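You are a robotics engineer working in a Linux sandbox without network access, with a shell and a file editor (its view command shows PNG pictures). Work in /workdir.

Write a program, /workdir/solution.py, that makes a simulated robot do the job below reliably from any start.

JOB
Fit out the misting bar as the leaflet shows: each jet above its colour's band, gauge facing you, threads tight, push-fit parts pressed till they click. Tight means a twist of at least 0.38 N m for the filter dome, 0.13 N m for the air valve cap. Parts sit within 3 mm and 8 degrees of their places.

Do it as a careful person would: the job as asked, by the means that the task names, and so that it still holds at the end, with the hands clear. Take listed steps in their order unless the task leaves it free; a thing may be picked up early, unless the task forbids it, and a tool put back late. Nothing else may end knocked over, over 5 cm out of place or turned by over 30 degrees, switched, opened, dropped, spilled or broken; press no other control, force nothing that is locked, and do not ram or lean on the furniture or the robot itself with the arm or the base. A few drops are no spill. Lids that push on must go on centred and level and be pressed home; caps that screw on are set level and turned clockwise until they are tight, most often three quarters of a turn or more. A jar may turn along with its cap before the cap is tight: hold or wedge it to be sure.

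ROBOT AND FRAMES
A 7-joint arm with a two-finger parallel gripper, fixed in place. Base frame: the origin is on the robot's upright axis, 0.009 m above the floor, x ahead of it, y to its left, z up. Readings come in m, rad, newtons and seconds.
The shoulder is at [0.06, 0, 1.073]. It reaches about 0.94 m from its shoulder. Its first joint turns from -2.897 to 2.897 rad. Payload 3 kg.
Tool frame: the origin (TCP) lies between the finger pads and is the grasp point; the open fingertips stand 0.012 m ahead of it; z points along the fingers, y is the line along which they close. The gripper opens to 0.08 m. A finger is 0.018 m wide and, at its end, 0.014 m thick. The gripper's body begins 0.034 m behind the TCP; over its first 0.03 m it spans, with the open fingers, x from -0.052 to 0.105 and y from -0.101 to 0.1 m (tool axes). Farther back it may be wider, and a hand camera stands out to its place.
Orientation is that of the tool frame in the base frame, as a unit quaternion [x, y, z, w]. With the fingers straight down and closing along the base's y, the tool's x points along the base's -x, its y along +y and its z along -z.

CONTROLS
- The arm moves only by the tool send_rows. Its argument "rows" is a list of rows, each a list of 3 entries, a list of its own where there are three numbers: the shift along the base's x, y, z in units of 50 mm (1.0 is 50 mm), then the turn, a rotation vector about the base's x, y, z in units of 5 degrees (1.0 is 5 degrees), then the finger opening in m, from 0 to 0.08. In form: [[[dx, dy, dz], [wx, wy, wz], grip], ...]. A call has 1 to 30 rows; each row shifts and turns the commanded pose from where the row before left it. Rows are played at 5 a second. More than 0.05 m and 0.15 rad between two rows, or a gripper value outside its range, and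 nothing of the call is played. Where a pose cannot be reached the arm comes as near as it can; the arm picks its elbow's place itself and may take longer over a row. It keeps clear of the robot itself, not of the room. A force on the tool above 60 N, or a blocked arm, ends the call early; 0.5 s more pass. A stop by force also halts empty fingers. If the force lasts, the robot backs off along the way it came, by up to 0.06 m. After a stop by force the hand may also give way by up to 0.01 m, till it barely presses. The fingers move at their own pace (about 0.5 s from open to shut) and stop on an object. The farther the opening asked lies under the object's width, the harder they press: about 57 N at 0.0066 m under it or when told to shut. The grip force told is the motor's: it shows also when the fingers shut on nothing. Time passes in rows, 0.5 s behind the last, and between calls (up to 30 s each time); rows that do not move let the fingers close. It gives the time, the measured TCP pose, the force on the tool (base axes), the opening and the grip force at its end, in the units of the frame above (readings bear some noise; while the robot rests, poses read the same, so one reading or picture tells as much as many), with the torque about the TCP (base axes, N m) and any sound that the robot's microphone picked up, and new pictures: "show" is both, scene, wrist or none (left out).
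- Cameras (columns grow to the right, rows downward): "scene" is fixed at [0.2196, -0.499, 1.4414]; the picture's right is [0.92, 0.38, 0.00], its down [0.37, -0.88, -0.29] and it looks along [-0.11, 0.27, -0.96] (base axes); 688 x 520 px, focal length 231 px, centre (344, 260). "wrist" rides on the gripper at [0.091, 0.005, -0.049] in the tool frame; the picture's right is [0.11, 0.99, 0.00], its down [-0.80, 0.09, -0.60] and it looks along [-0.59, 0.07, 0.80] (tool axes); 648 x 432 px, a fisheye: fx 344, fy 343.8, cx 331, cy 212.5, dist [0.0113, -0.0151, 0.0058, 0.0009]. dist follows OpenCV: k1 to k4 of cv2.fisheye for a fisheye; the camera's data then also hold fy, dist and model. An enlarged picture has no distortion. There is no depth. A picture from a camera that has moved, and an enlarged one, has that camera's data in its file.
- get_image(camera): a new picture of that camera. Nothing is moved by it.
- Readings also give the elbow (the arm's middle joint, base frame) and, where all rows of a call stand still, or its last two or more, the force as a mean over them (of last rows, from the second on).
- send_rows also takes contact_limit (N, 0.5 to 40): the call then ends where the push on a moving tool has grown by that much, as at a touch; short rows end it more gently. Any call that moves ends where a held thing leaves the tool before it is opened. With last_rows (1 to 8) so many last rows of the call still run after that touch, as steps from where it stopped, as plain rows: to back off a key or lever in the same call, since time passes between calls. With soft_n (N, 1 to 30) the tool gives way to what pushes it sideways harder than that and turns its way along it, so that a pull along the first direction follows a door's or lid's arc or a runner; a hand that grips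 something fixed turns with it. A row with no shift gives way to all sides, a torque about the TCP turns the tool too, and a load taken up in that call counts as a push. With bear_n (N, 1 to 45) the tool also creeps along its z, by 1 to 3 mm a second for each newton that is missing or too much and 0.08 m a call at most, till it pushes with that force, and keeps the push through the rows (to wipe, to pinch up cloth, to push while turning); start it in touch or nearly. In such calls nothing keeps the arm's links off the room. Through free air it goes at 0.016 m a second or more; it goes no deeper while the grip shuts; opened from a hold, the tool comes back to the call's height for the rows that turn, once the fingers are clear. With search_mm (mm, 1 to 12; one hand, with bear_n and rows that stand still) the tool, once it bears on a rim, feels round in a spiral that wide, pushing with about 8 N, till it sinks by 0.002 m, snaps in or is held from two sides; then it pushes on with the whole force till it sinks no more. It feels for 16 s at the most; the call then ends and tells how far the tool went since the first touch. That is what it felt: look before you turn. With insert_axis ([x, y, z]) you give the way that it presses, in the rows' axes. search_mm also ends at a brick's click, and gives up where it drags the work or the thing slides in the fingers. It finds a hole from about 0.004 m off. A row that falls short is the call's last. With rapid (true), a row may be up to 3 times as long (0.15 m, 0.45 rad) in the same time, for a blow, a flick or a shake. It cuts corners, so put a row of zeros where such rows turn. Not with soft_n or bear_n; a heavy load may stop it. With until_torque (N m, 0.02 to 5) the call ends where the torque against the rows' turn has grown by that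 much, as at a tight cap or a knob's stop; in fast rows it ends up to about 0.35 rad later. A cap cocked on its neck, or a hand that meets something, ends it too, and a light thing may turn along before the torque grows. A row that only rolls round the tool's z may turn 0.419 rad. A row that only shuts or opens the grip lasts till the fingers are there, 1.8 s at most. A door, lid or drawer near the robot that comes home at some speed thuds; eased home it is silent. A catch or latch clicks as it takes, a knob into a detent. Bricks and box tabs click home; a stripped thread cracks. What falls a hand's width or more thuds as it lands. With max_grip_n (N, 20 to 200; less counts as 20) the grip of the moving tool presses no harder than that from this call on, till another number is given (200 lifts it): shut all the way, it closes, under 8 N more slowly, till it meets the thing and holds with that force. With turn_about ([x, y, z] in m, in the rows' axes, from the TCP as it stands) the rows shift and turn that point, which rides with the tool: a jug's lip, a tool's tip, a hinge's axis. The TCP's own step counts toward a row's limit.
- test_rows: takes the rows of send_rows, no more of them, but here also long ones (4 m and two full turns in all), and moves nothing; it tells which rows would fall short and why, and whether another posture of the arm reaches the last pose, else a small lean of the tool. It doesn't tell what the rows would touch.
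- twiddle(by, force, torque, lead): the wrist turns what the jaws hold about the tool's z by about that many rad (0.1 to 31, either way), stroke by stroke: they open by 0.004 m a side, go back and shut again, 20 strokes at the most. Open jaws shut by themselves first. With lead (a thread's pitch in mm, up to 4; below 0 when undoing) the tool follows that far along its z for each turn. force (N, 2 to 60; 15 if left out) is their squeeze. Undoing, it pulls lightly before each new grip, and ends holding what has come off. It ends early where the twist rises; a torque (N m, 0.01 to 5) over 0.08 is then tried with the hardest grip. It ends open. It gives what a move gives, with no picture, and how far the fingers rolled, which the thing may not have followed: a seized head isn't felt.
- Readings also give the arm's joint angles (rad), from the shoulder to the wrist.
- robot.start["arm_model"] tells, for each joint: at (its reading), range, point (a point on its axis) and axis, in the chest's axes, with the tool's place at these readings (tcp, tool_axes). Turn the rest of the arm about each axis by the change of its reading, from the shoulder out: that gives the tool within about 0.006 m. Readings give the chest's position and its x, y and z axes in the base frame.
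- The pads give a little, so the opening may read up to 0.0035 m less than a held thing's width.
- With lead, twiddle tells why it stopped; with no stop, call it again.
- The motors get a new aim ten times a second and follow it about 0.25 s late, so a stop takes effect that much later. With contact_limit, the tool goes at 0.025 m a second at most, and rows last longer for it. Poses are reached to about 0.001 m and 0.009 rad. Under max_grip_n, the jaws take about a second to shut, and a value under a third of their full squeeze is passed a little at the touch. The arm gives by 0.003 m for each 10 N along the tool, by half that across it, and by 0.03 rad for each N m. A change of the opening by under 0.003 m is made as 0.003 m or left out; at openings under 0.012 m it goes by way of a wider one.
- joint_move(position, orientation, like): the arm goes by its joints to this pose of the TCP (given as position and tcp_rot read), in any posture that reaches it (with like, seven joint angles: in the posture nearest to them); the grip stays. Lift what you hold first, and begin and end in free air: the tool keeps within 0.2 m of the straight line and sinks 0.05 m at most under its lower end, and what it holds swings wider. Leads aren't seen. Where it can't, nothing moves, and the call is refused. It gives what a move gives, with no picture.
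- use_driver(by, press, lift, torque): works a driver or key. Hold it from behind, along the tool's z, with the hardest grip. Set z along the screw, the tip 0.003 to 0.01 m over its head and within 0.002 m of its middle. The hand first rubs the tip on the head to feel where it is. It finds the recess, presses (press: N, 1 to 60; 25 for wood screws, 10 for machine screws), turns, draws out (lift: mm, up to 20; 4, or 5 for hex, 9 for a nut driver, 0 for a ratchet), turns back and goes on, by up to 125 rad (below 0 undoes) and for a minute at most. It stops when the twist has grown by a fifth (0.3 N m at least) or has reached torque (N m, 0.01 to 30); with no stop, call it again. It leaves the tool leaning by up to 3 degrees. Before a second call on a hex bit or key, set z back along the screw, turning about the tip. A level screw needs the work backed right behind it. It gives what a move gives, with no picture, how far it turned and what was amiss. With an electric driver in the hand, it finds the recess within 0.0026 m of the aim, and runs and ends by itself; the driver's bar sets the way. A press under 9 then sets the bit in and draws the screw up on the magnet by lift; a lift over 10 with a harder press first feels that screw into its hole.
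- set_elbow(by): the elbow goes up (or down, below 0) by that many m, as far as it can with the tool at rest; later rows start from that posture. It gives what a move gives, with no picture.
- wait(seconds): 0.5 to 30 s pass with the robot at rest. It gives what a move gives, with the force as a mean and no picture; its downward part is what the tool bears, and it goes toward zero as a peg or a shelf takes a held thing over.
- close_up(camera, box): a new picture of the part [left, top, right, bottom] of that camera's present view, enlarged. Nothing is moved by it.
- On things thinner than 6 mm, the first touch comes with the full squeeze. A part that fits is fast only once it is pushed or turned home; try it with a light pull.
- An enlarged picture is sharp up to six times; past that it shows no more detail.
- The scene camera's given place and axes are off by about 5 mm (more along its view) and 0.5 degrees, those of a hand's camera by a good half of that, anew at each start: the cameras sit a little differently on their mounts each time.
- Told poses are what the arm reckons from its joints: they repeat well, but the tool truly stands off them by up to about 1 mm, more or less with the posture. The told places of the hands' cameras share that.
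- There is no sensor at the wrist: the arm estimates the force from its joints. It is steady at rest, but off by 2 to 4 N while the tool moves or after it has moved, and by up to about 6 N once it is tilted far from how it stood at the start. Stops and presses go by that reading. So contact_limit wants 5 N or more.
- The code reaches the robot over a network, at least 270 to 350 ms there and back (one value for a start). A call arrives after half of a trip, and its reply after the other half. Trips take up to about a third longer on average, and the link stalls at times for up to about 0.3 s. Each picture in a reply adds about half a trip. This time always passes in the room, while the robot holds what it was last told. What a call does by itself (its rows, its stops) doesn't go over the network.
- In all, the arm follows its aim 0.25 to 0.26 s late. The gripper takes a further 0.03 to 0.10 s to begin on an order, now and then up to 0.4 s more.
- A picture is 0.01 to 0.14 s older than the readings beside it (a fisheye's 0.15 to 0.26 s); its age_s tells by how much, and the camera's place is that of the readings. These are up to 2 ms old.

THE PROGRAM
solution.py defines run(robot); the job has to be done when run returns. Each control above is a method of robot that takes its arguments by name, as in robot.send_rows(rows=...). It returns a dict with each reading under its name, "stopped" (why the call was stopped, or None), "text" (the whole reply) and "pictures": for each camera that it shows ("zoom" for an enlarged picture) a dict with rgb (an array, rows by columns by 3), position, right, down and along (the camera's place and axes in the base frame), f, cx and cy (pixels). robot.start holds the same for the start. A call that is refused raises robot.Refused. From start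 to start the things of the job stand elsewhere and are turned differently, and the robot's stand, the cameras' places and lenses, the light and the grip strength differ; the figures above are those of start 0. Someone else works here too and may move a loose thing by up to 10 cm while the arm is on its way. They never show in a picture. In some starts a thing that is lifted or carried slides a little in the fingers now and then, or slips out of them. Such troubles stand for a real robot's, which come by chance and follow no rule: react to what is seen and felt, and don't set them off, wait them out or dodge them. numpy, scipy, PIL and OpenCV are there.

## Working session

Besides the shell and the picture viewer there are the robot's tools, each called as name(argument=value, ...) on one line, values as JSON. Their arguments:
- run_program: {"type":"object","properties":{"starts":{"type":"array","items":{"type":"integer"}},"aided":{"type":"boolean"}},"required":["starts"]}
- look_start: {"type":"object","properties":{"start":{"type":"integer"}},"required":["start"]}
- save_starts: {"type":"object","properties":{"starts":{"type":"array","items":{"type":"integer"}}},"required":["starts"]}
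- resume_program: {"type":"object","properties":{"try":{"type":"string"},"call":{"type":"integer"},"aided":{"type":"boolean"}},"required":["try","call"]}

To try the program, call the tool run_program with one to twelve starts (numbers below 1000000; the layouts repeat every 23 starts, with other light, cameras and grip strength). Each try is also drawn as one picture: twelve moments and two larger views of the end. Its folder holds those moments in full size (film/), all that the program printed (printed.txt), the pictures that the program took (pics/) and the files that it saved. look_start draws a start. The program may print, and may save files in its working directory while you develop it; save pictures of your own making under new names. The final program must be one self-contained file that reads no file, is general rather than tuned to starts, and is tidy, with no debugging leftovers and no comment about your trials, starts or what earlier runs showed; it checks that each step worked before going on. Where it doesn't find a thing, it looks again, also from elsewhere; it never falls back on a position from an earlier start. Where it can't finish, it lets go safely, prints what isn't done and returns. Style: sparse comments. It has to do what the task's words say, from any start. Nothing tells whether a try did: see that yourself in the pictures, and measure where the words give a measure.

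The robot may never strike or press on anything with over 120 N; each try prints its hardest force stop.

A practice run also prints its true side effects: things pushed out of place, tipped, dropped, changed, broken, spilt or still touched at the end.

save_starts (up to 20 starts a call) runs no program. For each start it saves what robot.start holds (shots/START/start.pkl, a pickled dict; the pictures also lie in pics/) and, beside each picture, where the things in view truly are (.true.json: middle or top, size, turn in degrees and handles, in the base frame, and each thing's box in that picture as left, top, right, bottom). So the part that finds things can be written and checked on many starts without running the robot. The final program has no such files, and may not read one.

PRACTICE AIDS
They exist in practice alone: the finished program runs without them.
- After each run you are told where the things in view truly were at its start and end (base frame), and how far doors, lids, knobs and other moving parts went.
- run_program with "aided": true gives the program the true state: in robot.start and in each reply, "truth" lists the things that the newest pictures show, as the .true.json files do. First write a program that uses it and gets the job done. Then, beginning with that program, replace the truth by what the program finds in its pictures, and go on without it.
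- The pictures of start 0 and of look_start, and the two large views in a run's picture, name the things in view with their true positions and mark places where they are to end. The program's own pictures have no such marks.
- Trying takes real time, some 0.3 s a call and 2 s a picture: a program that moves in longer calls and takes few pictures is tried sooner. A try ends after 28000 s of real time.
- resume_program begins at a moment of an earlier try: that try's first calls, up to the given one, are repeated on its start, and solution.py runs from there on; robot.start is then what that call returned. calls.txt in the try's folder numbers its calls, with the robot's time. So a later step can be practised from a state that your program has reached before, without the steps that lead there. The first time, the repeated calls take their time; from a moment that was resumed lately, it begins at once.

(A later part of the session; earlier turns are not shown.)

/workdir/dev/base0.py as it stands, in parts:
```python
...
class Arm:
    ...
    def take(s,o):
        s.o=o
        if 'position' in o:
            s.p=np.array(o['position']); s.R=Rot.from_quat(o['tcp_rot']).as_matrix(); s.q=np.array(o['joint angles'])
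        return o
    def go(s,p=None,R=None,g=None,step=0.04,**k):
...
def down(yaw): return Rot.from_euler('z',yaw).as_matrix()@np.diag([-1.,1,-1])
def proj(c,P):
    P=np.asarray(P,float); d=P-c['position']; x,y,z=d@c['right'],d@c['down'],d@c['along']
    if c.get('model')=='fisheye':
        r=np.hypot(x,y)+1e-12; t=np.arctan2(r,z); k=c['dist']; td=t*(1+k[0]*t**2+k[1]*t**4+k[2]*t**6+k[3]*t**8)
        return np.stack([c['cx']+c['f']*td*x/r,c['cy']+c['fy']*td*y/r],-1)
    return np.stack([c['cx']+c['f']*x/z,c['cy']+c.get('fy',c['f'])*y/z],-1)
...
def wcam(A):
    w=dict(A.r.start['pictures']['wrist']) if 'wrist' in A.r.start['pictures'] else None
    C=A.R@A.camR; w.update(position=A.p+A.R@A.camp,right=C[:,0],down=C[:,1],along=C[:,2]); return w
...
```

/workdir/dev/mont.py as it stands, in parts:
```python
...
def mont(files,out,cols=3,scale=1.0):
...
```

View /tmp/m.png

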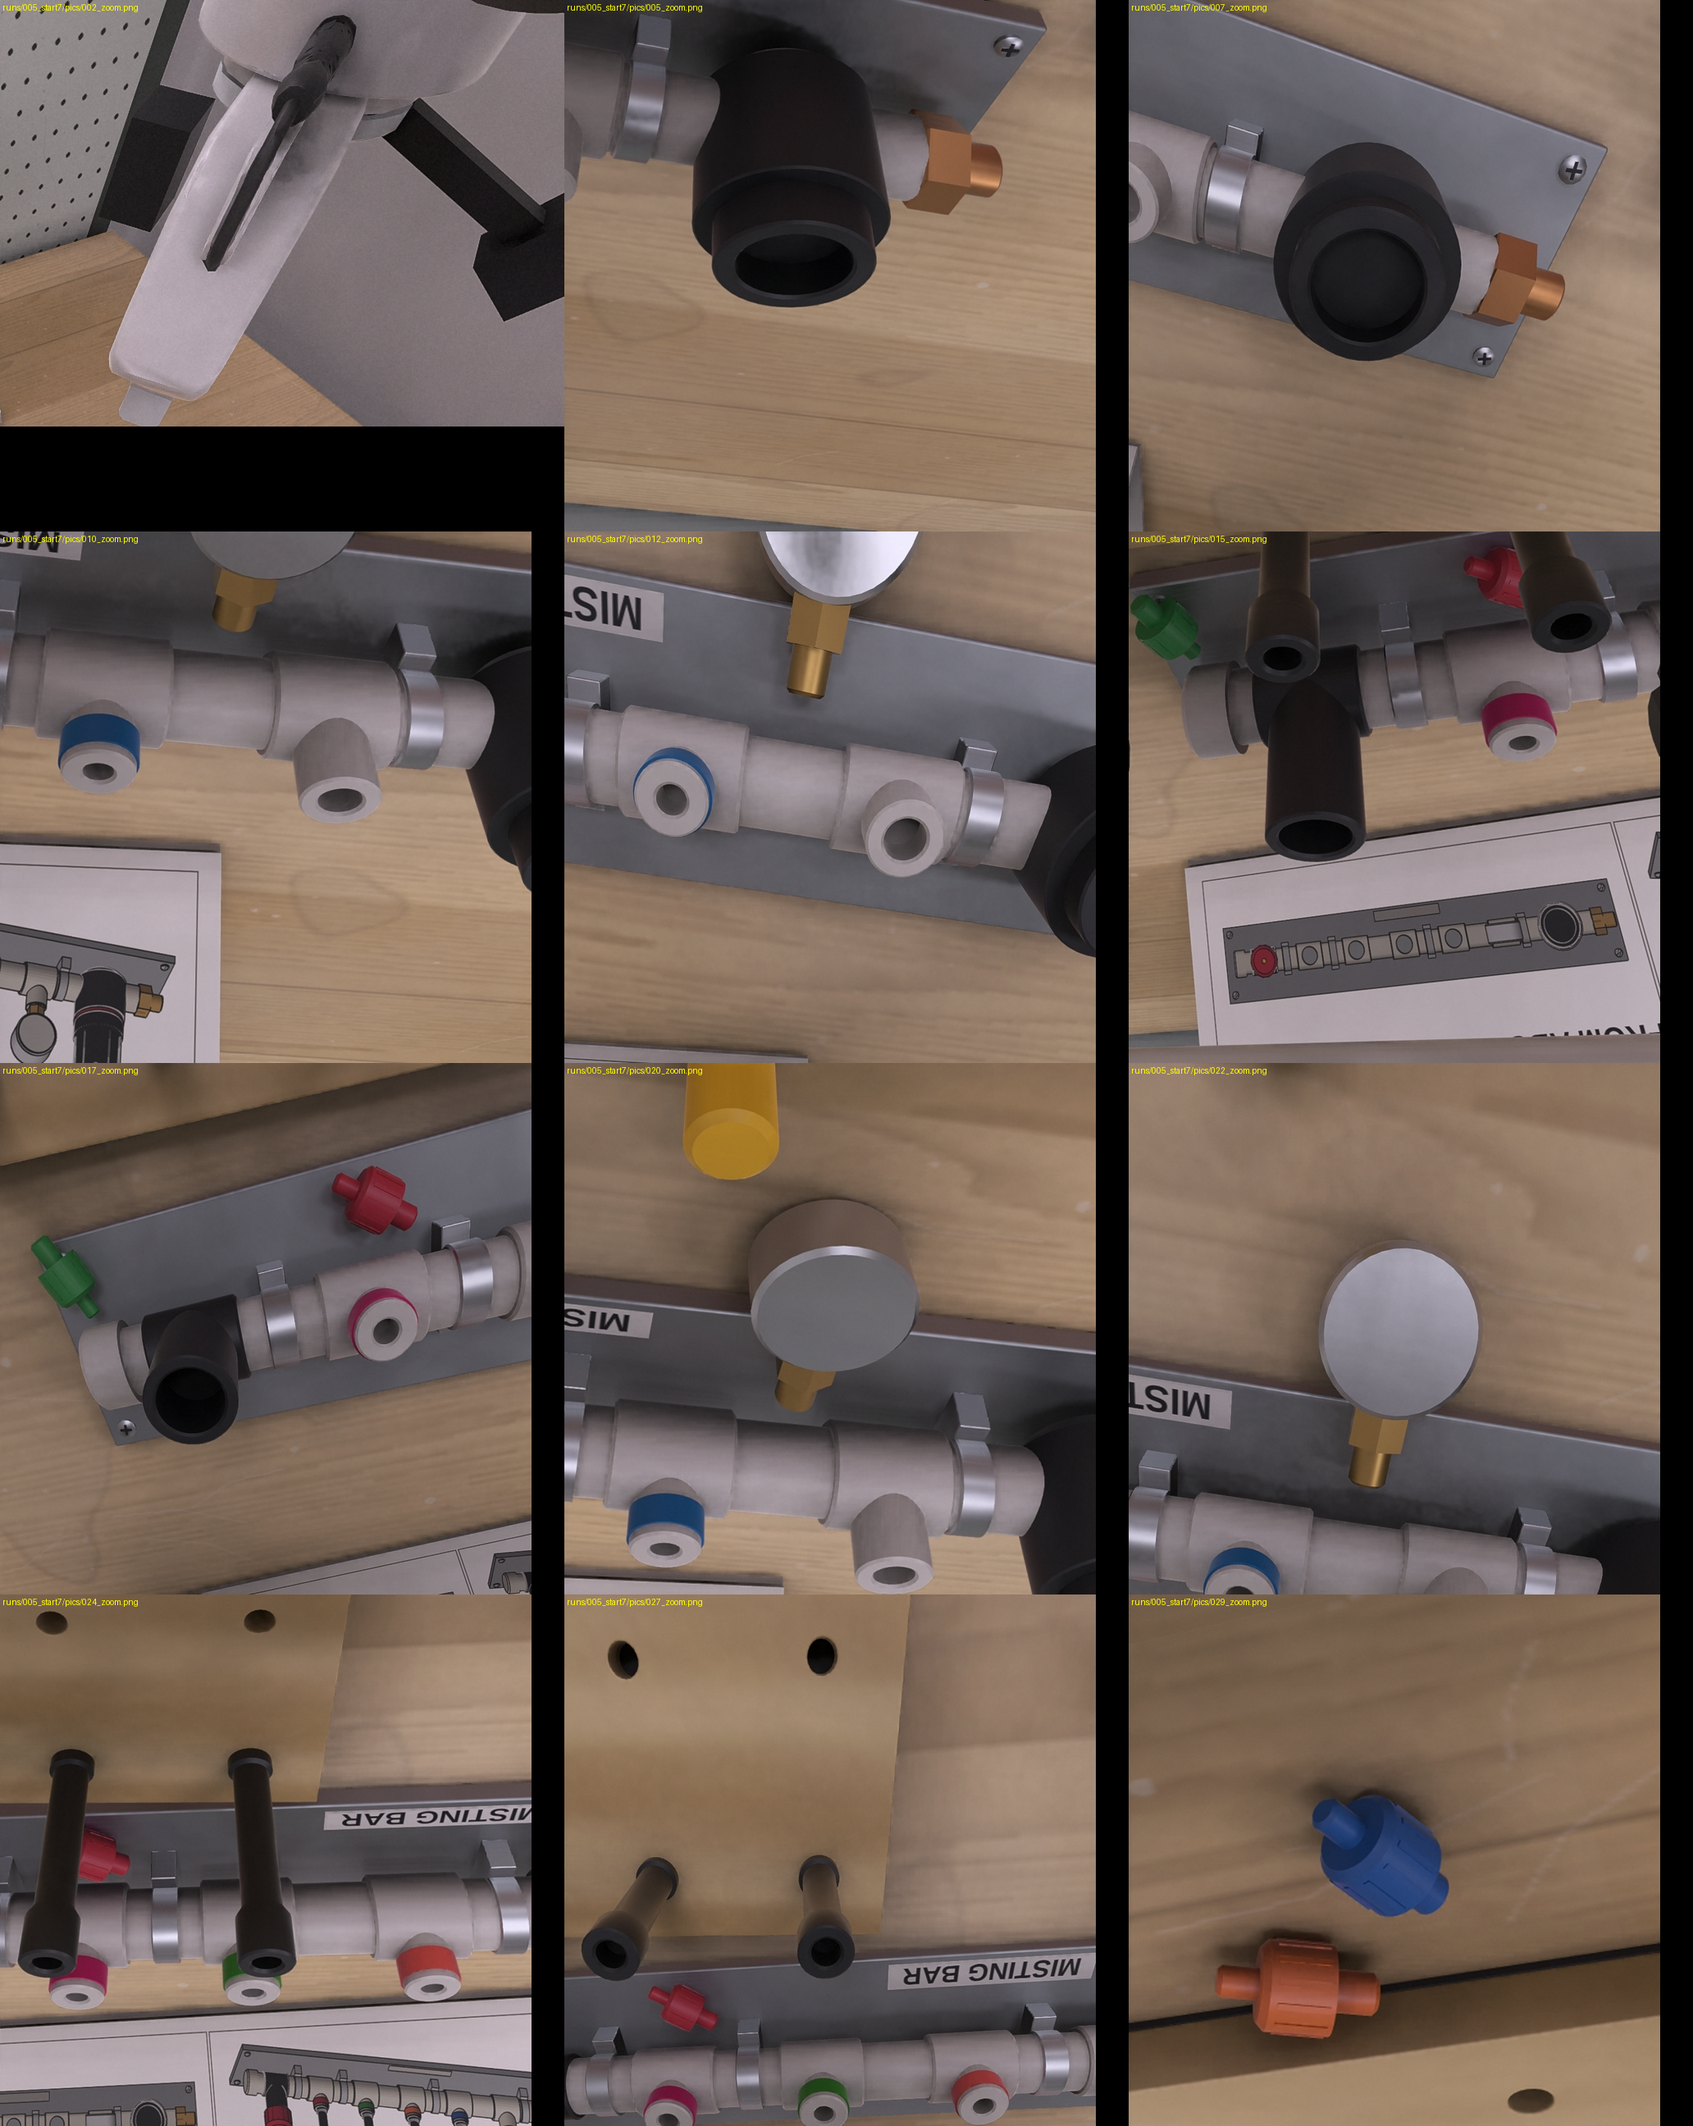

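View /tmp/m2.png

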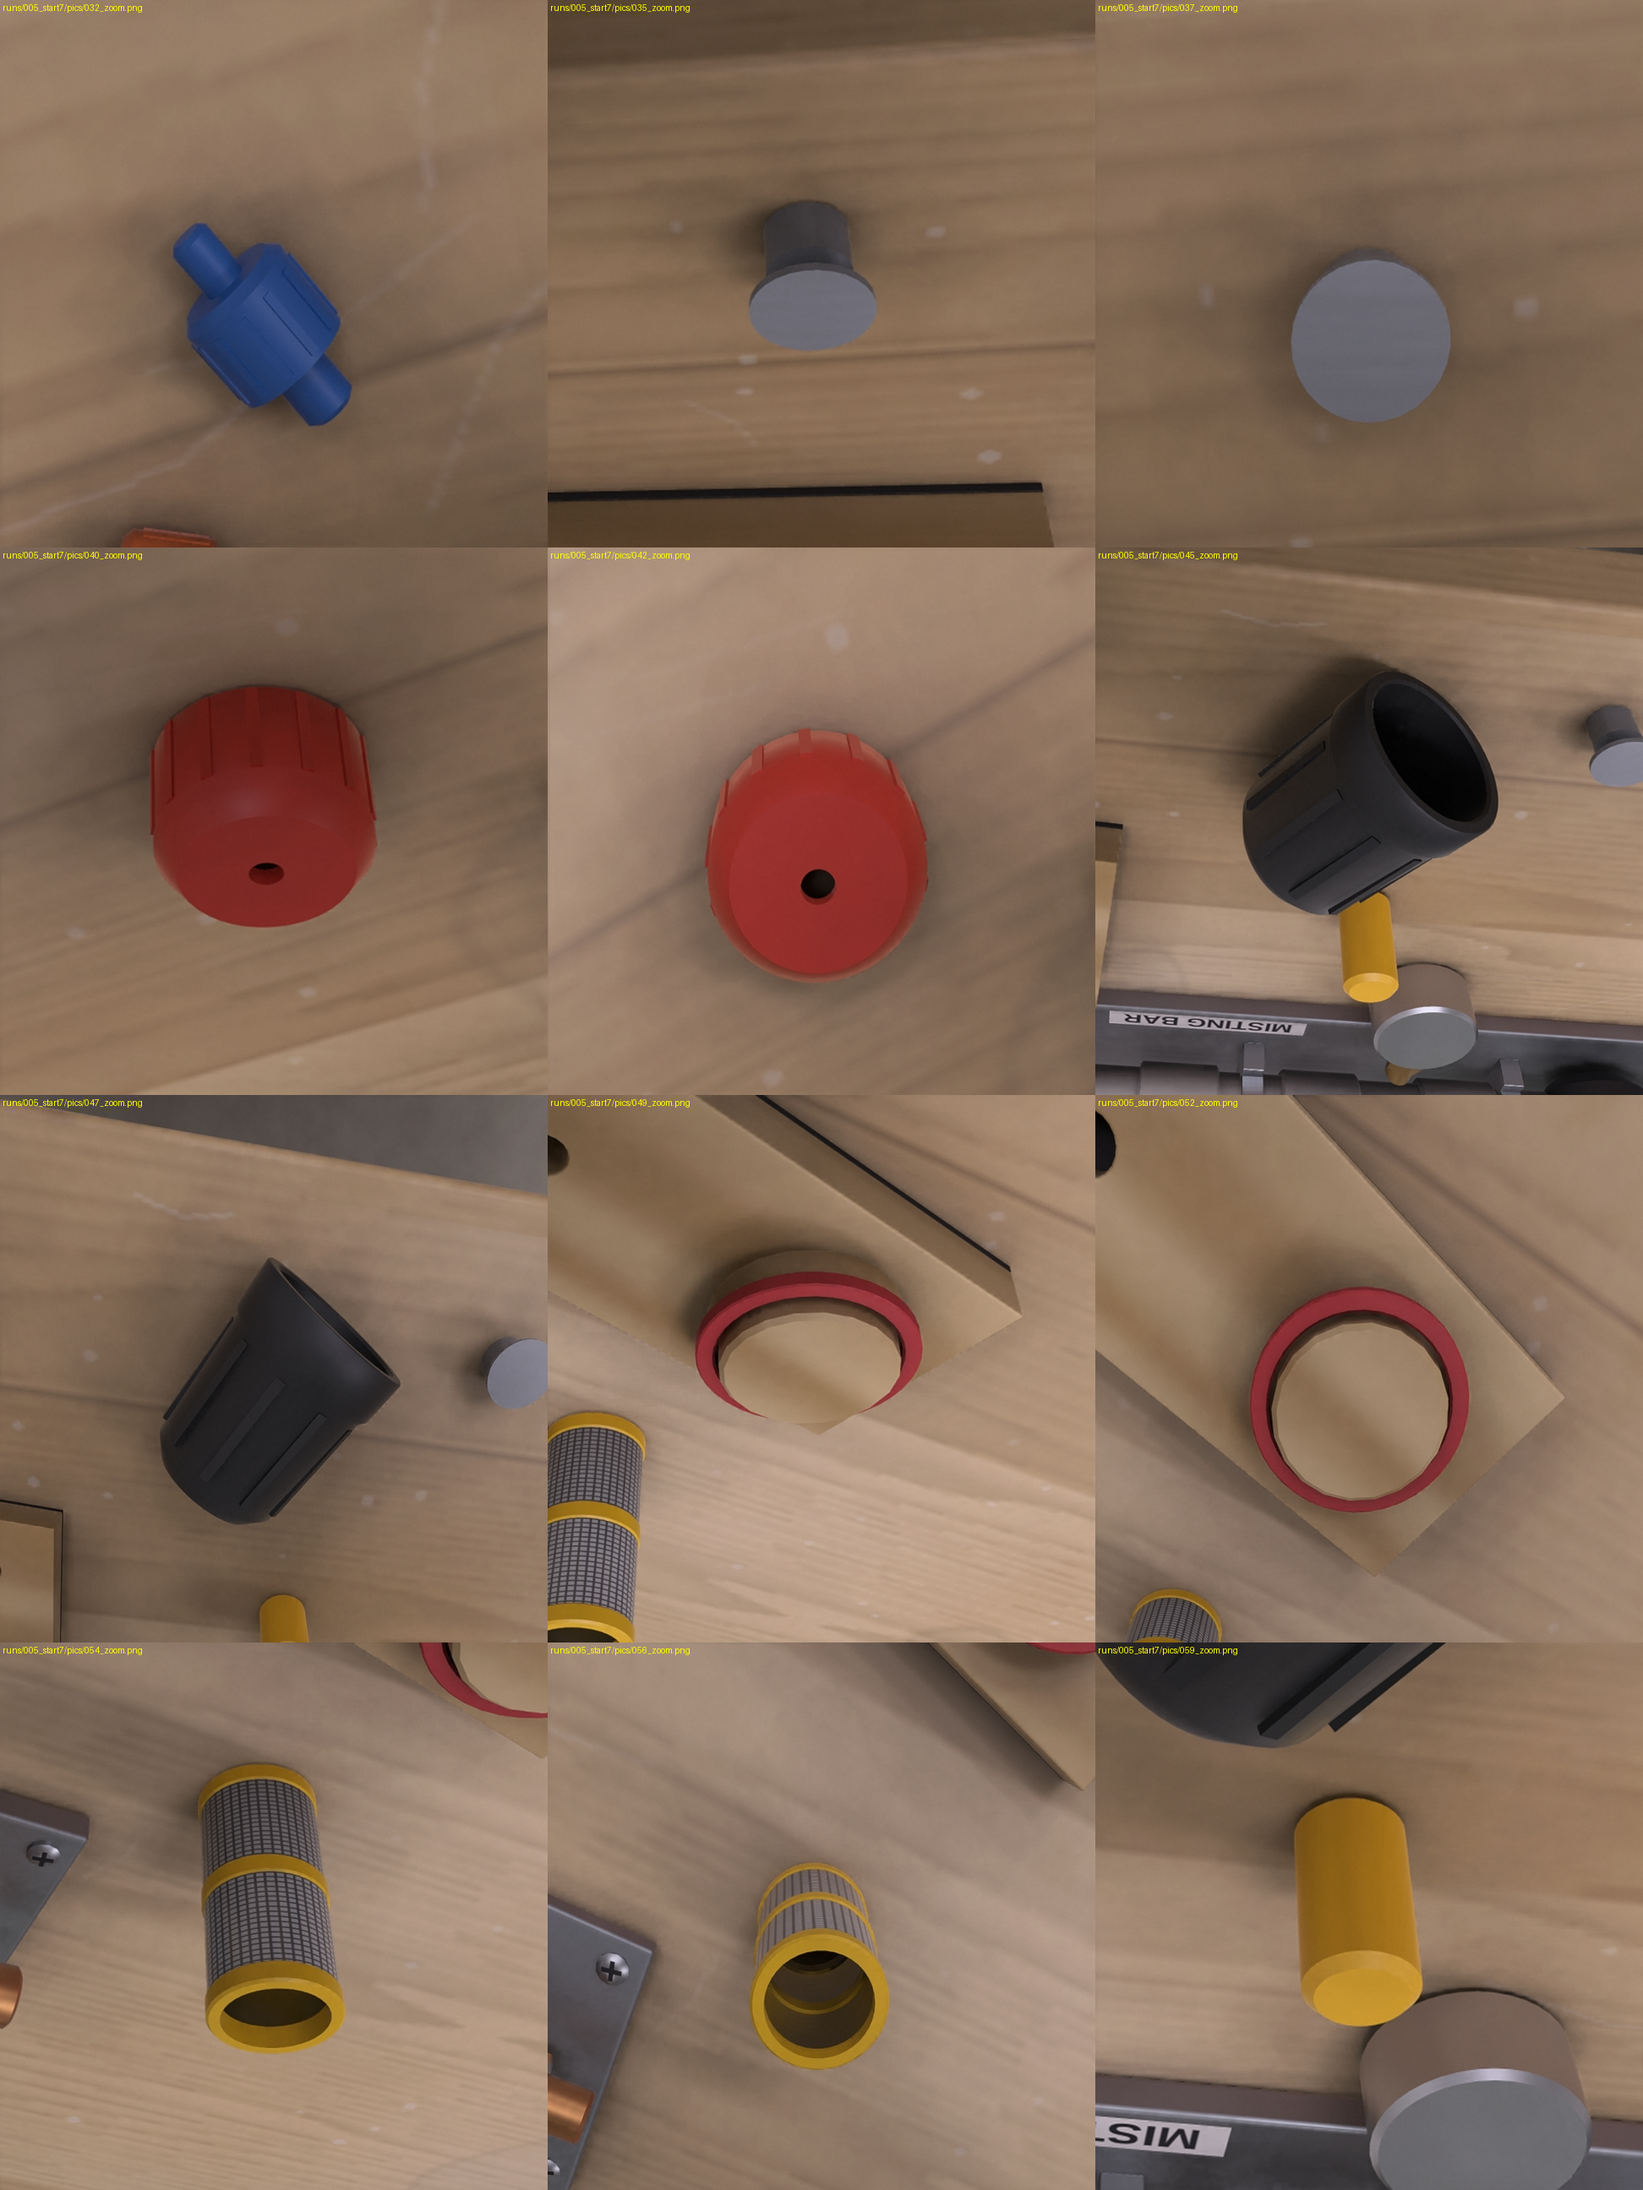

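```bash
cd /workdir
mkdir -p src; cat > src/a_geom.py <<'E'
"""Fits out the misting bar: finds each part with the hand camera, stands it upright and seats it."""
import cv2
import numpy as np
from scipy.spatial.transform import Rotation

MM = 0.001
EX, EY, UP = np.eye(3)


# ---------------------------------------------------------------- geometry

def unit(v):
    v = np.asarray(v, float)
    return v / (np.linalg.norm(v, axis=-1, keepdims=True) + 1e-12)


def norm(v):
    return float(np.linalg.norm(v))


def turn(rotvec):
    return cv2.Rodrigues(np.asarray(rotvec, float))[0]


def rotvec(R):
    return Rotation.from_matrix(R).as_rotvec()


def angle(a, b):
    return float(np.arctan2(norm(np.cross(a, b)), np.dot(a, b)))


def swing(a, b):
    """The shortest rotation that takes direction a to direction b."""
    axis = np.cross(a, b)
    if norm(axis) < 1e-9:
        axis = np.cross(a, EX if abs(a[0]) < 0.9 else EY)
    return turn(unit(axis) * angle(a, b))


def heading(azimuth):
    return np.array([np.cos(azimuth), np.sin(azimuth), 0.0])


def azimuth(v):
    return float(np.arctan2(v[1], v[0]))


def wrap(a):
    return (a + np.pi) % (2 * np.pi) - np.pi


class Pose:
    def __init__(self, p=(0, 0, 0), R=None):
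        self.p = np.array(p, float)
        self.R = np.eye(3) if R is None else np.array(R, float)

    def __mul__(self, other):
        return Pose(self.p + self.R @ other.p, self.R @ other.R)

    def __call__(self, points):
        return np.asarray(points) @ self.R.T + self.p

    @property
    def axis(self):
        return self.R[:, 2]

    def inv(self):
        return Pose(-self.p @ self.R, self.R.T)

    def local(self, points):
        return (np.asarray(points) - self.p) @ self.R

    def shifted(self, d):
        return Pose(self.p + d, self.R)

    def turned(self, R, about):
        return Pose(about + R @ (self.p - about), R @ self.R)


E
cat > src/c_view.py <<'E'
# ---------------------------------------------------------------- pictures

class View:
    """A picture with its camera. mount is the hand camera's correction (shift, turn) in tool axes."""

    def __init__(self, pic, tool=None, mount=None, opening=0.08):
        self.rgb = pic["rgb"]
        self.f = np.array([pic["f"], pic.get("fy", pic["f"])])
        self.c = np.array([pic["cx"], pic["cy"]])
        self.dist = np.array(pic["dist"]) if pic.get("model") == "fisheye" else None
        self.told = Pose(pic["position"], np.array([pic["right"], pic["down"], pic["along"]]).T)
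        self.size = np.array(self.rgb.shape[1::-1])
        self.tool, self.opening, self.cam = tool, opening, self.told
        self.cache = {}
        if mount is not None:
            self.remount(mount)

    def remount(self, mount):
        R = self.tool.R
        self.cam = Pose(self.told.p + R @ mount[:3], turn(R @ mount[3:]) @ self.told.R)

    def bend(self, t):
        return 1 + sum(k * t ** (2 * i + 2) for i, k in enumerate(self.dist))

    def project(self, points):
        d = self.cam.local(points)
        if self.dist is None:
            xy = d[..., :2] / np.maximum(d[..., 2:], 1e-4)
        else:
            r = np.linalg.norm(d[..., :2], axis=-1, keepdims=True) + 1e-12
            t = np.arctan2(r, d[..., 2:])
            xy = d[..., :2] / r * t * self.bend(np.minimum(t, 1.4))
        return xy * self.f + self.c - 0.5

    def ray(self, uv):
        xy = (np.asarray(uv, float) + 0.5 - self.c) / self.f
        z = np.ones_like(xy[..., :1])
        if self.dist is not None:
            t = r = np.linalg.norm(xy, axis=-1, keepdims=True) + 1e-12
            for _ in range(6):
                t = r / self.bend(t)
            xy, z = xy / r * np.sin(t), np.cos(t)
        return unit(np.concatenate([xy, z], -1) @ self.cam.R.T)

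    def at_height(self, uv, z):
        d = self.ray(uv)
        return self.cam.p + d * (z - self.cam.p[2]) / np.minimum(d[..., 2:], -1e-3)

    def inside(self, uv, margin=0):
        return np.all((uv >= margin) & (uv <= self.size - 1 - margin), axis=-1)

    def pixel(self, point):
        """The size of a pixel at that point, in m."""
        return norm(point - self.cam.p) / self.f[0]

    def smooth(self, sigma):
        """The blurred picture on a scale that lifts contrast among dark things."""
        if sigma not in self.cache:
            self.cache[sigma] = np.log(cv2.GaussianBlur(self.rgb.astype(np.float32), (0, 0), sigma) + 14)
        return self.cache[sigma]


def sample(image, uv):
    uv = np.asarray(uv, np.float32)
    flat = uv.reshape(len(uv), -1, 2)
    out = cv2.remap(image, flat, None, cv2.INTER_LINEAR, borderMode=cv2.BORDER_REPLICATE)
    return out.reshape(uv.shape[:-1] + image.shape[2:])


E
cat > src/b_lathe.py <<'E'
class Lathe:
    """A turned solid. The profile is (radius, height) in mm, counter-clockwise round the material;
    creases are the corners that also show where they are not on the outline."""

    def __init__(self, profile, creases=(), place=None, scale=1.0):
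        self.v = np.array(profile, float) * MM * scale
        self.creases = list(creases)
        place = place or Pose()
        self.place = Pose(place.p * scale, place.R)
        self.d = np.roll(self.v, -1, 0) - self.v
        self.n = unit(np.stack([self.d[:, 1], -self.d[:, 0]], 1))

    def crossings(self, P, D):
        """Distances along the rays P + t D at which they pass the surface (nan where they don't)."""
        (r0, h0), (dr, dh) = self.v.T, self.d.T
        flat = np.abs(dh) < 1e-6
        k = dr / np.where(flat, 1, dh)
        pz, dz = P[:, 2:], D[:, 2:]
        pp, pd, dd = [(a[:, :2] * b[:, :2]).sum(1, keepdims=True) for a, b in ((P, P), (P, D), (D, D))]
        rp = r0 + k * (pz - h0)
        a, b, c = dd - (k * dz) ** 2, pd - rp * k * dz, pp - rp ** 2
        with np.errstate(all="ignore"):
            root = np.sqrt(b * b - a * c)
            hits = []
            for t in ((-b + root) / a, (-b - root) / a):
                u = (pz + t * dz - h0) / dh
                hits.append(np.where(~flat & (u >= 0) & (u <= 1), t, np.nan))
            t = (h0 - pz) / dz
            u = (np.sqrt(pp + 2 * t * pd + t * t * dd) - r0) / dr
            hits.append(np.where(flat & (u >= 0) & (u <= 1), t, np.nan))
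        return np.concatenate(hits, 1)

    def edges(self, eye, step):
        """Points, tangents and outward normals of the edges that may show from eye."""
        er, phi = np.hypot(eye[0], eye[1]), azimuth(eye)
        rows = []
        for i, ((r, h), d, n) in enumerate(zip(self.v, self.d, self.n)):
            before = self.n[i - 1]
            if r > 0:
                t = np.linspace(-np.pi, np.pi, max(12, int(2 * np.pi * r / step)), endpoint=False)
                a, b = [m[0] * (er * np.cos(t) - r) + m[1] * (eye[2] - h) > 0 for m in (before, n)]
                convex = before[0] * n[1] - before[1] * n[0] > 0
                t = t[((a != b) & convex) | (a & b & (i in self.creases))]
                rows.append(np.column_stack([t, np.tile([r, h, 0, 0, 1, *unit(before + n), i], (len(t), 1))]))
            if abs(n[0]) > 1e-3 and max(r, r + d[0]) > 0:
                cos = (r - n[1] * (eye[2] - h) / n[0]) / max(er, 1e-6)
                count = int(np.hypot(*d) / step + 0.5)
                if abs(cos) < 1 and count:
                    u = (np.arange(count) + 0.5) / count
                    for t in (np.arccos(cos), -np.arccos(cos)):
                        rows.append(np.column_stack([np.full(count, t), r + u * d[0], h + u * d[1],
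                                                     np.tile([*unit(d), 0, *n], (count, 1)), i + u]))
        t, r, h, tr, th, around, nr, nh, where = np.concatenate(rows).T
        c, s = np.cos(t + phi), np.sin(t + phi)
        return (np.stack([r * c, r * s, h], 1), np.stack([tr * c - around * s, tr * s + around * c, th], 1),
                np.stack([nr * c, nr * s, nh], 1), where)

    def surface(self, step):
        points = []
        for v, d in zip(self.v, self.d):
            for u in np.arange(0, 1, step / max(np.hypot(*d), step)):
                r, h = v + u * d
                t = np.linspace(0, 2 * np.pi, int(2 * np.pi * r / step) + 1, endpoint=False)
                points.append(np.stack([r * np.cos(t), r * np.sin(t), np.full(len(t), h)], 1))
        return self.place(np.concatenate(points))


class Shape:
    """One or more turned solids in one frame; z is the way up once fitted."""

    def __init__(self, *lathes):
        self.lathes = lathes
        self.points = np.concatenate([lathe.surface(3 * MM) for lathe in lathes])
        low, self.height = self.points[:, 2].min(), self.points[:, 2].max()
        self.middle = UP * (low + self.height) / 2
        self.radius = np.hypot(*self.points[:, :2].T).max()
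        self.reach = np.linalg.norm(self.points - self.middle, axis=1).max()

    def crossings(self, P, eye):
        D = unit(eye - P)
        return np.concatenate([l.crossings(l.place.local(P), D @ l.place.R) for l in self.lathes], 1)

    def edges(self, eye, step):
        """Visible edge points, their tangents and normals, and which of them lie on the outline."""
        found = []
        for k, lathe in enumerate(self.lathes):
            P, T, N, where = lathe.edges(lathe.place.local(eye), step)
            found.append((lathe.place(P), T @ lathe.place.R.T, N @ lathe.place.R.T, where + 100 * k))
        P, T, N, where = [np.concatenate(x) for x in zip(*found)]
        t = self.crossings(P + N * 0.05 * MM, eye)
        seen = ~(t > 0).any(1)
        self.where = where[seen]
        return P[seen], T[seen], N[seen], ~(t[seen] < 0).any(1)


E
cat > dev/e3.py <<'E'
def run(robot):
    A=Arm(robot); D=[]
    def snap(name,P,h):
        z=zoom(A,np.array(P),h); D.append((name,z,A.p.copy(),A.R.copy(),A.q.copy()))
    def st(tag):
        print(tag,A.p,A.o['tcp_rot'],A.o['ft_force'])
    def rows(d,n=1,**k): A.take(robot.send_rows(rows=[[list(np.array(d)/0.05),[0,0,0],0.08]]*n,**k)); st(str(d))
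    st('start')
    rows([0.02,0,0],3); A.take(robot.wait(seconds=0.5)); st('wait'); A.take(robot.wait(seconds=2)); st('wait')
    rows([0,0,0]); rows([0,0,0])
    for i in range(4): rows([0,0.0003,0])
    for i in range(4): rows([0,-0.0003,0])
    rows([-0.02,0,0],3); rows([0,0,0],3)
    T={'head':([0.1794,0.7713,0.79],.032),'gport':([0.2385,0.7354,0.785],.015),'p0':([0.2933,0.7026,0.785],.015),'p1':([0.3477,0.6701,0.785],.015),'p2':([0.4026,0.6376,0.785],.015),'p3':([0.4573,0.6051,0.785],.015),'valve':([0.5036,0.5715,0.805],.025)}
    for p,yaw in (([0.2,0.64,0.90],59),([0.3,0.66,0.90],-31),([0.25,0.69,0.90],149),([0.40,0.58,0.92],149),([0.46,0.56,0.92],-31),([0.42,0.56,0.93],59),([0.33,0.66,0.98],59)):
        A.go(p,down(np.radians(59)));A.go(p,down(np.radians(yaw))); A.take(robot.wait(seconds=0.5))
        for n,(P,h) in T.items():
            u,v=proj(wcam(A),P)
            if 60<u<590 and 30<v<290: snap(n,P,h)
    T={'gauge':([0.24,0.661,0.748],.032),'riser':([0.365,0.556,0.782],.034),'jet':([0.4,0.368,0.741],.016),'jet2':([0.439,0.383,0.741],.016),'spreader':([0.292,0.405,0.742],.016),'cap':([0.514,0.323,0.745],.022),'dome':([0.206,0.485,0.758],.036),'ring':([-0.002,0.678,0.76],.026),'cartridge':([0.057,0.758,0.763],.03),'float':([0.233,0.578,0.751],.02)}
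    for n,(P,h) in T.items():
        P=np.array(P); az=np.arctan2(P[1],P[0]-.06)
        for back,up,dy in((0.10,0.125,0),(0.0,0.125,1.3),(0.06,0.125,-1.3)):
            p=P-back*np.array([np.cos(az+dy),np.sin(az+dy),0]); p[2]=0.732+up
            A.go(p,down(az+dy)); A.take(robot.wait(seconds=0.5)); snap(n,P,h)
    for g in (0.08,0.04,0.0):
        A.go(g=g); A.take(robot.wait(seconds=0.5)); print(A.o['gripper_width']); snap('fingers',A.p,0.04 if g else 0.015)
    pickle.dump(D,open('meas.pkl','wb'))
E
cat dev/base0.py dev/e3.py > solution.py
```

```text
(no output)
```

run_program(starts=[7])

```text
start 7: the program ran to its end; ended at 251 s after 164 calls; force stops 0; side effects: none; picture: runs/006_start7/film.png
truly, at the start (base frame, m): seal ring middle [-0.002, 0.678, 0.76], turned -56.0 degrees; valve float middle [0.233, 0.578, 0.751], turned -162.0 degrees; mesh cartridge middle [0.057, 0.758, 0.763], turned 35.0 degrees; filter dome middle [0.206, 0.485, 0.758], turned 119.0 degrees; air valve cap middle [0.514, 0.323, 0.745], turned 36.0 degrees; small pressure gauge middle [0.24, 0.661, 0.748], turned -33.0 degrees; mist riser middle [0.365, 0.556, 0.777], turned 63.0 degrees; mist riser middle [0.414, 0.523, 0.777], turned -44.0 degrees; mist riser middle [0.464, 0.489, 0.777], turned -176.0 degrees; mist riser middle [0.514, 0.456, 0.777], turned 96.0 degrees; blue jet middle [0.4, 0.368, 0.741], turned 83.0 degrees; orange jet middle [0.439, 0.383, 0.741], turned 123.0 degrees; green jet middle [0.542, 0.51, 0.749], turned -102.0 degrees; red jet middle [0.444, 0.569, 0.749], turned 115.0 degrees; mist spreader middle [0.607, 0.425, 0.742], turned 85.0 degrees; mist spreader middle [0.292, 0.405, 0.742], turned -153.0 degrees
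truly, at the end (base frame, m): seal ring middle [-0.002, 0.678, 0.76], turned -56.0 degrees; valve float middle [0.233, 0.578, 0.751], turned -162.0 degrees; mesh cartridge middle [0.057, 0.758, 0.763], turned 35.0 degrees; filter dome middle [0.206, 0.485, 0.758], turned 119.0 degrees; air valve cap middle [0.514, 0.323, 0.745], turned 36.0 degrees; small pressure gauge middle [0.24, 0.661, 0.748], turned -33.0 degrees; mist riser middle [0.365, 0.556, 0.777], turned 63.0 degrees; mist riser middle [0.414, 0.523, 0.777], turned -44.0 degrees; mist riser middle [0.464, 0.489, 0.777], turned -176.0 degrees; mist riser middle [0.514, 0.456, 0.777], turned 96.0 degrees; blue jet middle [0.4, 0.368, 0.741], turned 83.0 degrees; orange jet middle [0.439, 0.383, 0.741], turned 123.0 degrees; green jet middle [0.542, 0.51, 0.749], turned -102.0 degrees; red jet middle [0.444, 0.569, 0.749], turned 115.0 degrees; mist spreader middle [0.607, 0.425, 0.742], turned 85.0 degrees; mist spreader middle [0.292, 0.405, 0.742], turned -153.0 degrees
start [0.4164 0.3745 1.0093] [0.001, 1.0, 0.0, 0.001] [0.0, 0.0, 0.0]
[0.02, 0, 0] [0.4767 0.3743 1.0095] [0.001, 1.0, 0.0, 0.0] [-1.6, 0.9, 0.6]
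wait [0.4763 0.3743 1.0094] [0.001, 1.0, 0.0, 0.001] [-1.8, 0.8, 0.6]
wait [0.4763 0.3743 1.0093] [0.001, 1.0, 0.0, 0.001] [-1.8, 0.7, 0.6]
[0, 0, 0] [0.4763 0.3743 1.0093] [0.001, 1.0, 0.0, 0.001] [-1.8, 0.8, 0.6]
[0, 0, 0] [0.4763 0.3743 1.0094] [0.001, 1.0, 0.0, 0.001] [-1.8, 0.7, 0.6]
[0, 0.0003, 0] [0.4763 0.3743 1.0093] [0.001, 1.0, 0.0, 0.001] [-1.8, 0.8, 0.6]
[0, 0.0003, 0] [0.4763 0.3743 1.0093] [0.001, 1.0, 0.0, 0.001] [-1.9, 0.8, 0.6]
[0, 0.0003, 0] [0.4768 0.376  1.0092] [0.001, 1.0, 0.0, 0.0] [-1.3, -0.1, 0.4]
[0, 0.0003, 0] [0.4768 0.3759 1.0093] [0.001, 1.0, 0.0, 0.001] [-1.3, -0.1, 0.5]
[0, -0.0003, 0] [0.4768 0.3759 1.0093] [0.001, 1.0, 0.0, 0.001] [-1.3, -0.1, 0.5]
[0, -0.0003, 0] [0.4768 0.3759 1.0093] [0.001, 1.0, 0.0, 0.001] [-1.3, -0.1, 0.5]
[0, -0.0003, 0] [0.4764 0.3744 1.0094] [0.001, 1.0, 0.0, 0.001] [-0.5, 0.8, 0.5]
[0, -0.0003, 0] [0.4763 0.3744 1.0093] [0.001, 1.0, 0.0, 0.001] [-0.5, 0.8, 0.6]
[-0.02, 0, 0] [0.4165 0.3742 1.0093] [0.001, 1.0, 0.0, 0.002] [0.4, 0.7, 1.0]
[0, 0, 0] [0.4166 0.3742 1.0094] [0.001, 1.0, 0.0, 0.001] [0.6, 1.0, 1.1]
0.0799
0.04
0.0
```

```bash
cd /workdir
python3 - <<'E'
s=open('src/c_view.py').read()
s=s.replace('''        """The blurred picture on a scale that lifts contrast among dark things."""\n''','')
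s=s.replace("np.log(cv2.GaussianBlur(self.rgb.astype(np.float32), (0, 0), sigma) + 14)","cv2.GaussianBlur(self.rgb.astype(np.float32), (0, 0), sigma)")
s+='''def hidden(points, eye, others):
    """Which points lie behind one of the (shape, pose) pairs."""
    out = np.zeros(len(points), bool)
    for shape, pose in others:
        middle = pose(shape.middle) - eye
        near = np.linalg.norm(np.cross(unit(points - eye), middle), axis=1) < shape.reach
        if near.any():
            out[near] |= (shape.crossings(pose.local(points[near]), pose.local(eye)) > 0.3 * MM).any(1)
    return out


def behind_hand(view, points):
    if view.tool is None or not len(points):
        return np.zeros(len(points), bool)
    eye, ends = view.tool.local(view.cam.p), view.tool.local(points)
    out = np.zeros(len(points), bool)
    for low, high in hand_boxes(view.opening)[:SEEN_BOXES]:
        a, b = (low - 0.7 * MM - eye) / (ends - eye + 1e-12), (high + 0.7 * MM - eye) / (ends - eye + 1e-12)
        out |= np.maximum(np.minimum(a, b).max(1), 0) < np.minimum(np.maximum(a, b).min(1), 1)
    return out


class Match:
    """A shape's edges in one view, each with the strongest picture edges within reach (m) of it."""

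    def __init__(self, view, shape, pose, reach, others=()):
        self.view = view
        self.pixel = view.pixel(pose(shape.middle))
        step = max(shape.reach / 28, 1.5 * self.pixel)
        P, T, N, outline = shape.edges(pose.local(view.cam.p), step)
        W = pose(P)
        uv = view.project(W)
        keep = view.inside(uv, 4) & ~behind_hand(view, W) & ~hidden(W, view.cam.p, others)
        self.where = shape.where[keep]
        self.share = keep.mean()
        self.P, self.outline, self.uv = P[keep], outline[keep], uv[keep]
        self.count = int(keep.sum())
        if not self.count:
            return
        t = unit(view.project(pose(self.P + 1e-5 * T[keep])) - self.uv)
        n = t[:, ::-1] * [1, -1]
        self.n = n * np.sign(((view.project(pose(self.P + 1e-5 * N[keep])) - self.uv) * n).sum(1) + 1e-12)[:, None]
        span = max(reach / self.pixel, 3.5)
        blur = 0.8 if span < 14 else 1.5 if span < 40 else 3.0
        stride = blur * 0.6
        along = np.arange(-int(span / stride) - 2, int(span / stride) + 3) * stride
        line = self.uv[:, None] + along[:, None] * self.n[:, None]
        rgb = sum(sample(view.smooth(blur), line + k * 1.6 * blur * t[:, None]) for k in (-1, 0, 1)) / 3
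        d = rgb[:, 2:] - rgb[:, :-2]
        grey = d.mean(2, keepdims=True)
        g = np.sqrt(grey[..., 0] ** 2 + 2 * ((d - grey) ** 2).sum(2))
        a, b, c = g[:, :-2], g[:, 1:-1], g[:, 2:]
        strength = np.where((b > a) & (b >= c), b / (rgb[:, 2:-2].mean(2) + 25), 0)
        best = np.argsort(-strength, 1)[:, :3]
        a, b, c, self.strength = [np.take_along_axis(x, best, 1) for x in (a, b, c, strength)]
        self.offset = along[2:-2][best] + stride * np.clip(0.5 * (a - c) / np.minimum(a - 2 * b + c, -1e-6), -1, 1)
        self.weight = (np.clip((self.strength - 0.012) / 0.05, 0, 1)
                       * np.sqrt(self.strength / (self.strength[:, :1] + 1e-9)))

    def moved(self, pose):
        return ((self.view.project(pose(self.P)) - self.uv) * self.n).sum(1)

    def support(self, slack=0.35 * MM):
        width = max(slack / self.pixel, 0.8)
        return (np.sqrt(self.weight) * np.exp(-0.5 * (self.offset / width) ** 4)).max(1)


def align(scene, prior, reaches, others=()):
    """Finds the numbers x for which scene(x), a list of (view, shape, pose), lies on the pictures' edges."""
    prior = np.array(prior, float)
    x = np.zeros(len(prior))
    for reach in reaches:
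        matches = [Match(view, shape, pose, reach, others) for view, shape, pose in scene(x)]
        used = [m for m in matches if m.count]
        if not used:
            break
        columns = []
        for nudge in np.diag(prior * 1e-3):
            columns.append(np.concatenate([m.moved(s[2]) for m, s in zip(matches, scene(x + nudge)) if m.count]) * 1e3)
        J = np.array(columns).T
        offset, weight = [np.concatenate([getattr(m, k) for m in used]) for k in ("offset", "weight")]
        pixel = np.concatenate([np.full(m.count, m.pixel) for m in used])
        step = np.zeros(len(x))
        for narrow in (0.7, 0.5, 0.4, 0.3, 0.25, 0.2):
            sigma = np.maximum(reach * narrow / pixel, 0.7)
            w = weight * np.exp(-0.5 * ((offset - (J @ step)[:, None]) / sigma[:, None]) ** 2)
            w /= (w.sum(1, keepdims=True) + 0.15) * 4 * sigma[:, None] ** 2
            step = np.linalg.solve(J.T @ (J * w.sum(1)[:, None]) + np.eye(len(x)), J.T @ (w * offset).sum(1) - x / prior)
        x = x + step * prior
    return x


'''
open('src/c_view.py','w').write(s)
E
cat > dev/meas.py <<'E'
import pickle,sys
exec(open('src/a_geom.py').read()+open('src/b_lathe.py').read()+open('src/c_view.py').read())
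sys.path.insert(0,'dev'); from mont import mont
np.set_printoptions(precision=4,suppress=True,linewidth=200)
SEEN_BOXES=0
def hand_boxes(o): return []
D=pickle.load(open('runs/006_start7/meas.pkl','rb'))
V={}
for n,z,p,R,q in D: V.setdefault(n,[]).append(View(z,Pose(p,R)))
def draw(view,items,crop=None):
    im=np.clip(255*(view.rgb/255.)**0.7,0,255).astype(np.uint8).copy(); U=[]
    for sh,po in items:
        m=Match(view,sh,po,0.001)
        if not m.count: continue
        for (u,v),s in zip(m.uv,m.support()): cv2.circle(im,(int(u*16),int(v*16)),16,(0,255,0) if s>.5 else (255,0,255),-1,cv2.LINE_AA,4)
        U.append(m.uv)
    if crop and U:
        U=np.concatenate(U); c=(U.min(0)+U.max(0))/2; h=(U.max(0)-U.min(0)).max()/2*1.2
        im=cv2.warpAffine(im,np.array([[1,0,h-c[0]],[0,1,h-c[1]]])*crop/2/h,(crop,crop),flags=cv2.INTER_AREA)
    return im
def shapefit(groups,prof,creases,free,its=4,reach=0.0012,prior=(.003,.003,.003,.02,.02)):
    # groups: list of [views,pose]; free: list of (list of (vertex,coord))
    prof=np.array(prof,float)
    for it in range(its):
        sh=Shape(Lathe(prof,creases)); rc=reach*(0.75**it)
        rows=[];off=[];wt=[];px=[]; n=len(free)+5*len(groups)
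        for gi,(views,pose) in enumerate(groups):
            for v in views:
                m=Match(v,sh,pose,rc)
                if not m.count: continue
                J=np.zeros((m.count,n)); i=np.floor(m.where+1e-9).astype(int); u=m.where-i; j=(i+1)%len(prof); rad=unit(m.P*[1,1,0])
                for k,fr in enumerate(free):
                    dP=np.zeros_like(m.P)
                    for vi,co in fr:
                        a=(i==vi)*(1-u)+(j==vi)*u; dP+=a[:,None]*(rad if co==0 else UP)*1e-6
                    J[:,k]=((v.project(pose(m.P+dP))-m.uv)*m.n).sum(1)*1e3
                for k in range(5):
                    e=np.zeros(6); e[k]=prior[k]*1e-3
                    J[:,len(free)+5*gi+k]=m.moved(pose*Pose(e[:3],turn(e[3:])))*1e3
                rows.append(J);off.append(m.offset);wt.append(m.weight);px.append(np.full(m.count,m.pixel))
        J,off,wt,px=map(np.concatenate,(rows,off,wt,px)); st=np.zeros(n)
        for nr in(.7,.5,.4,.3):
            sg=np.maximum(rc*nr/px,.7); w=wt*np.exp(-.5*((off-(J@st)[:,None])/sg[:,None])**2); w/=(w.sum(1,keepdims=True)+.15)*4*sg[:,None]**2
            st=np.linalg.solve(J.T@(J*w.sum(1)[:,None])+np.eye(n),J.T@(w*off).sum(1))
        for k,fr in enumerate(free):
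            for vi,co in fr: prof[vi,co]+=st[k]
        for gi,g in enumerate(groups):
            e=np.append(st[len(free)+5*gi:][:5]*prior,0); g[1]=g[1]*Pose(e[:3],turn(e[3:]))
    return prof
if __name__=='__main__':
    print({k:len(v) for k,v in V.items()})
    PORT=[(0,-12),(10.4,-12),(10.4,-2.5),(10,-2.5),(10,-0.8),(9.2,0),(4.5,0),(4,-0.5),(4,-10),(0,-10)]
    GP=[(0,-10),(10.5,-10),(10.5,-0.8),(9.7,0),(6,0),(5.5,-0.5),(5.5,-9),(0,-9)]
    port=Shape(Lathe(PORT,[2,7])); gp=Shape(Lathe(GP,[5]))
    P0={'gport':[0.2385,0.7354,0.79],'p0':[0.2933,0.7026,0.79],'p1':[0.3477,0.6701,0.79],'p2':[0.4026,0.6376,0.79],'p3':[0.4573,0.6051,0.79]}
    mont([draw(v,[(port,Pose(P0[n]))]) for n in ('p0','p2') for v in V[n]],'/tmp/m.png',5,0.35)
E
python3 dev/meas.py
```

```text
{'head': 3, 'gport': 3, 'p0': 5, 'p1': 5, 'p2': 5, 'p3': 5, 'valve': 3, 'gauge': 3, 'riser': 3, 'jet': 3, 'jet2': 3, 'spreader': 3, 'cap': 3, 'dome': 3, 'ring': 3, 'cartridge': 3, 'float': 3, 'fingers': 3}
```

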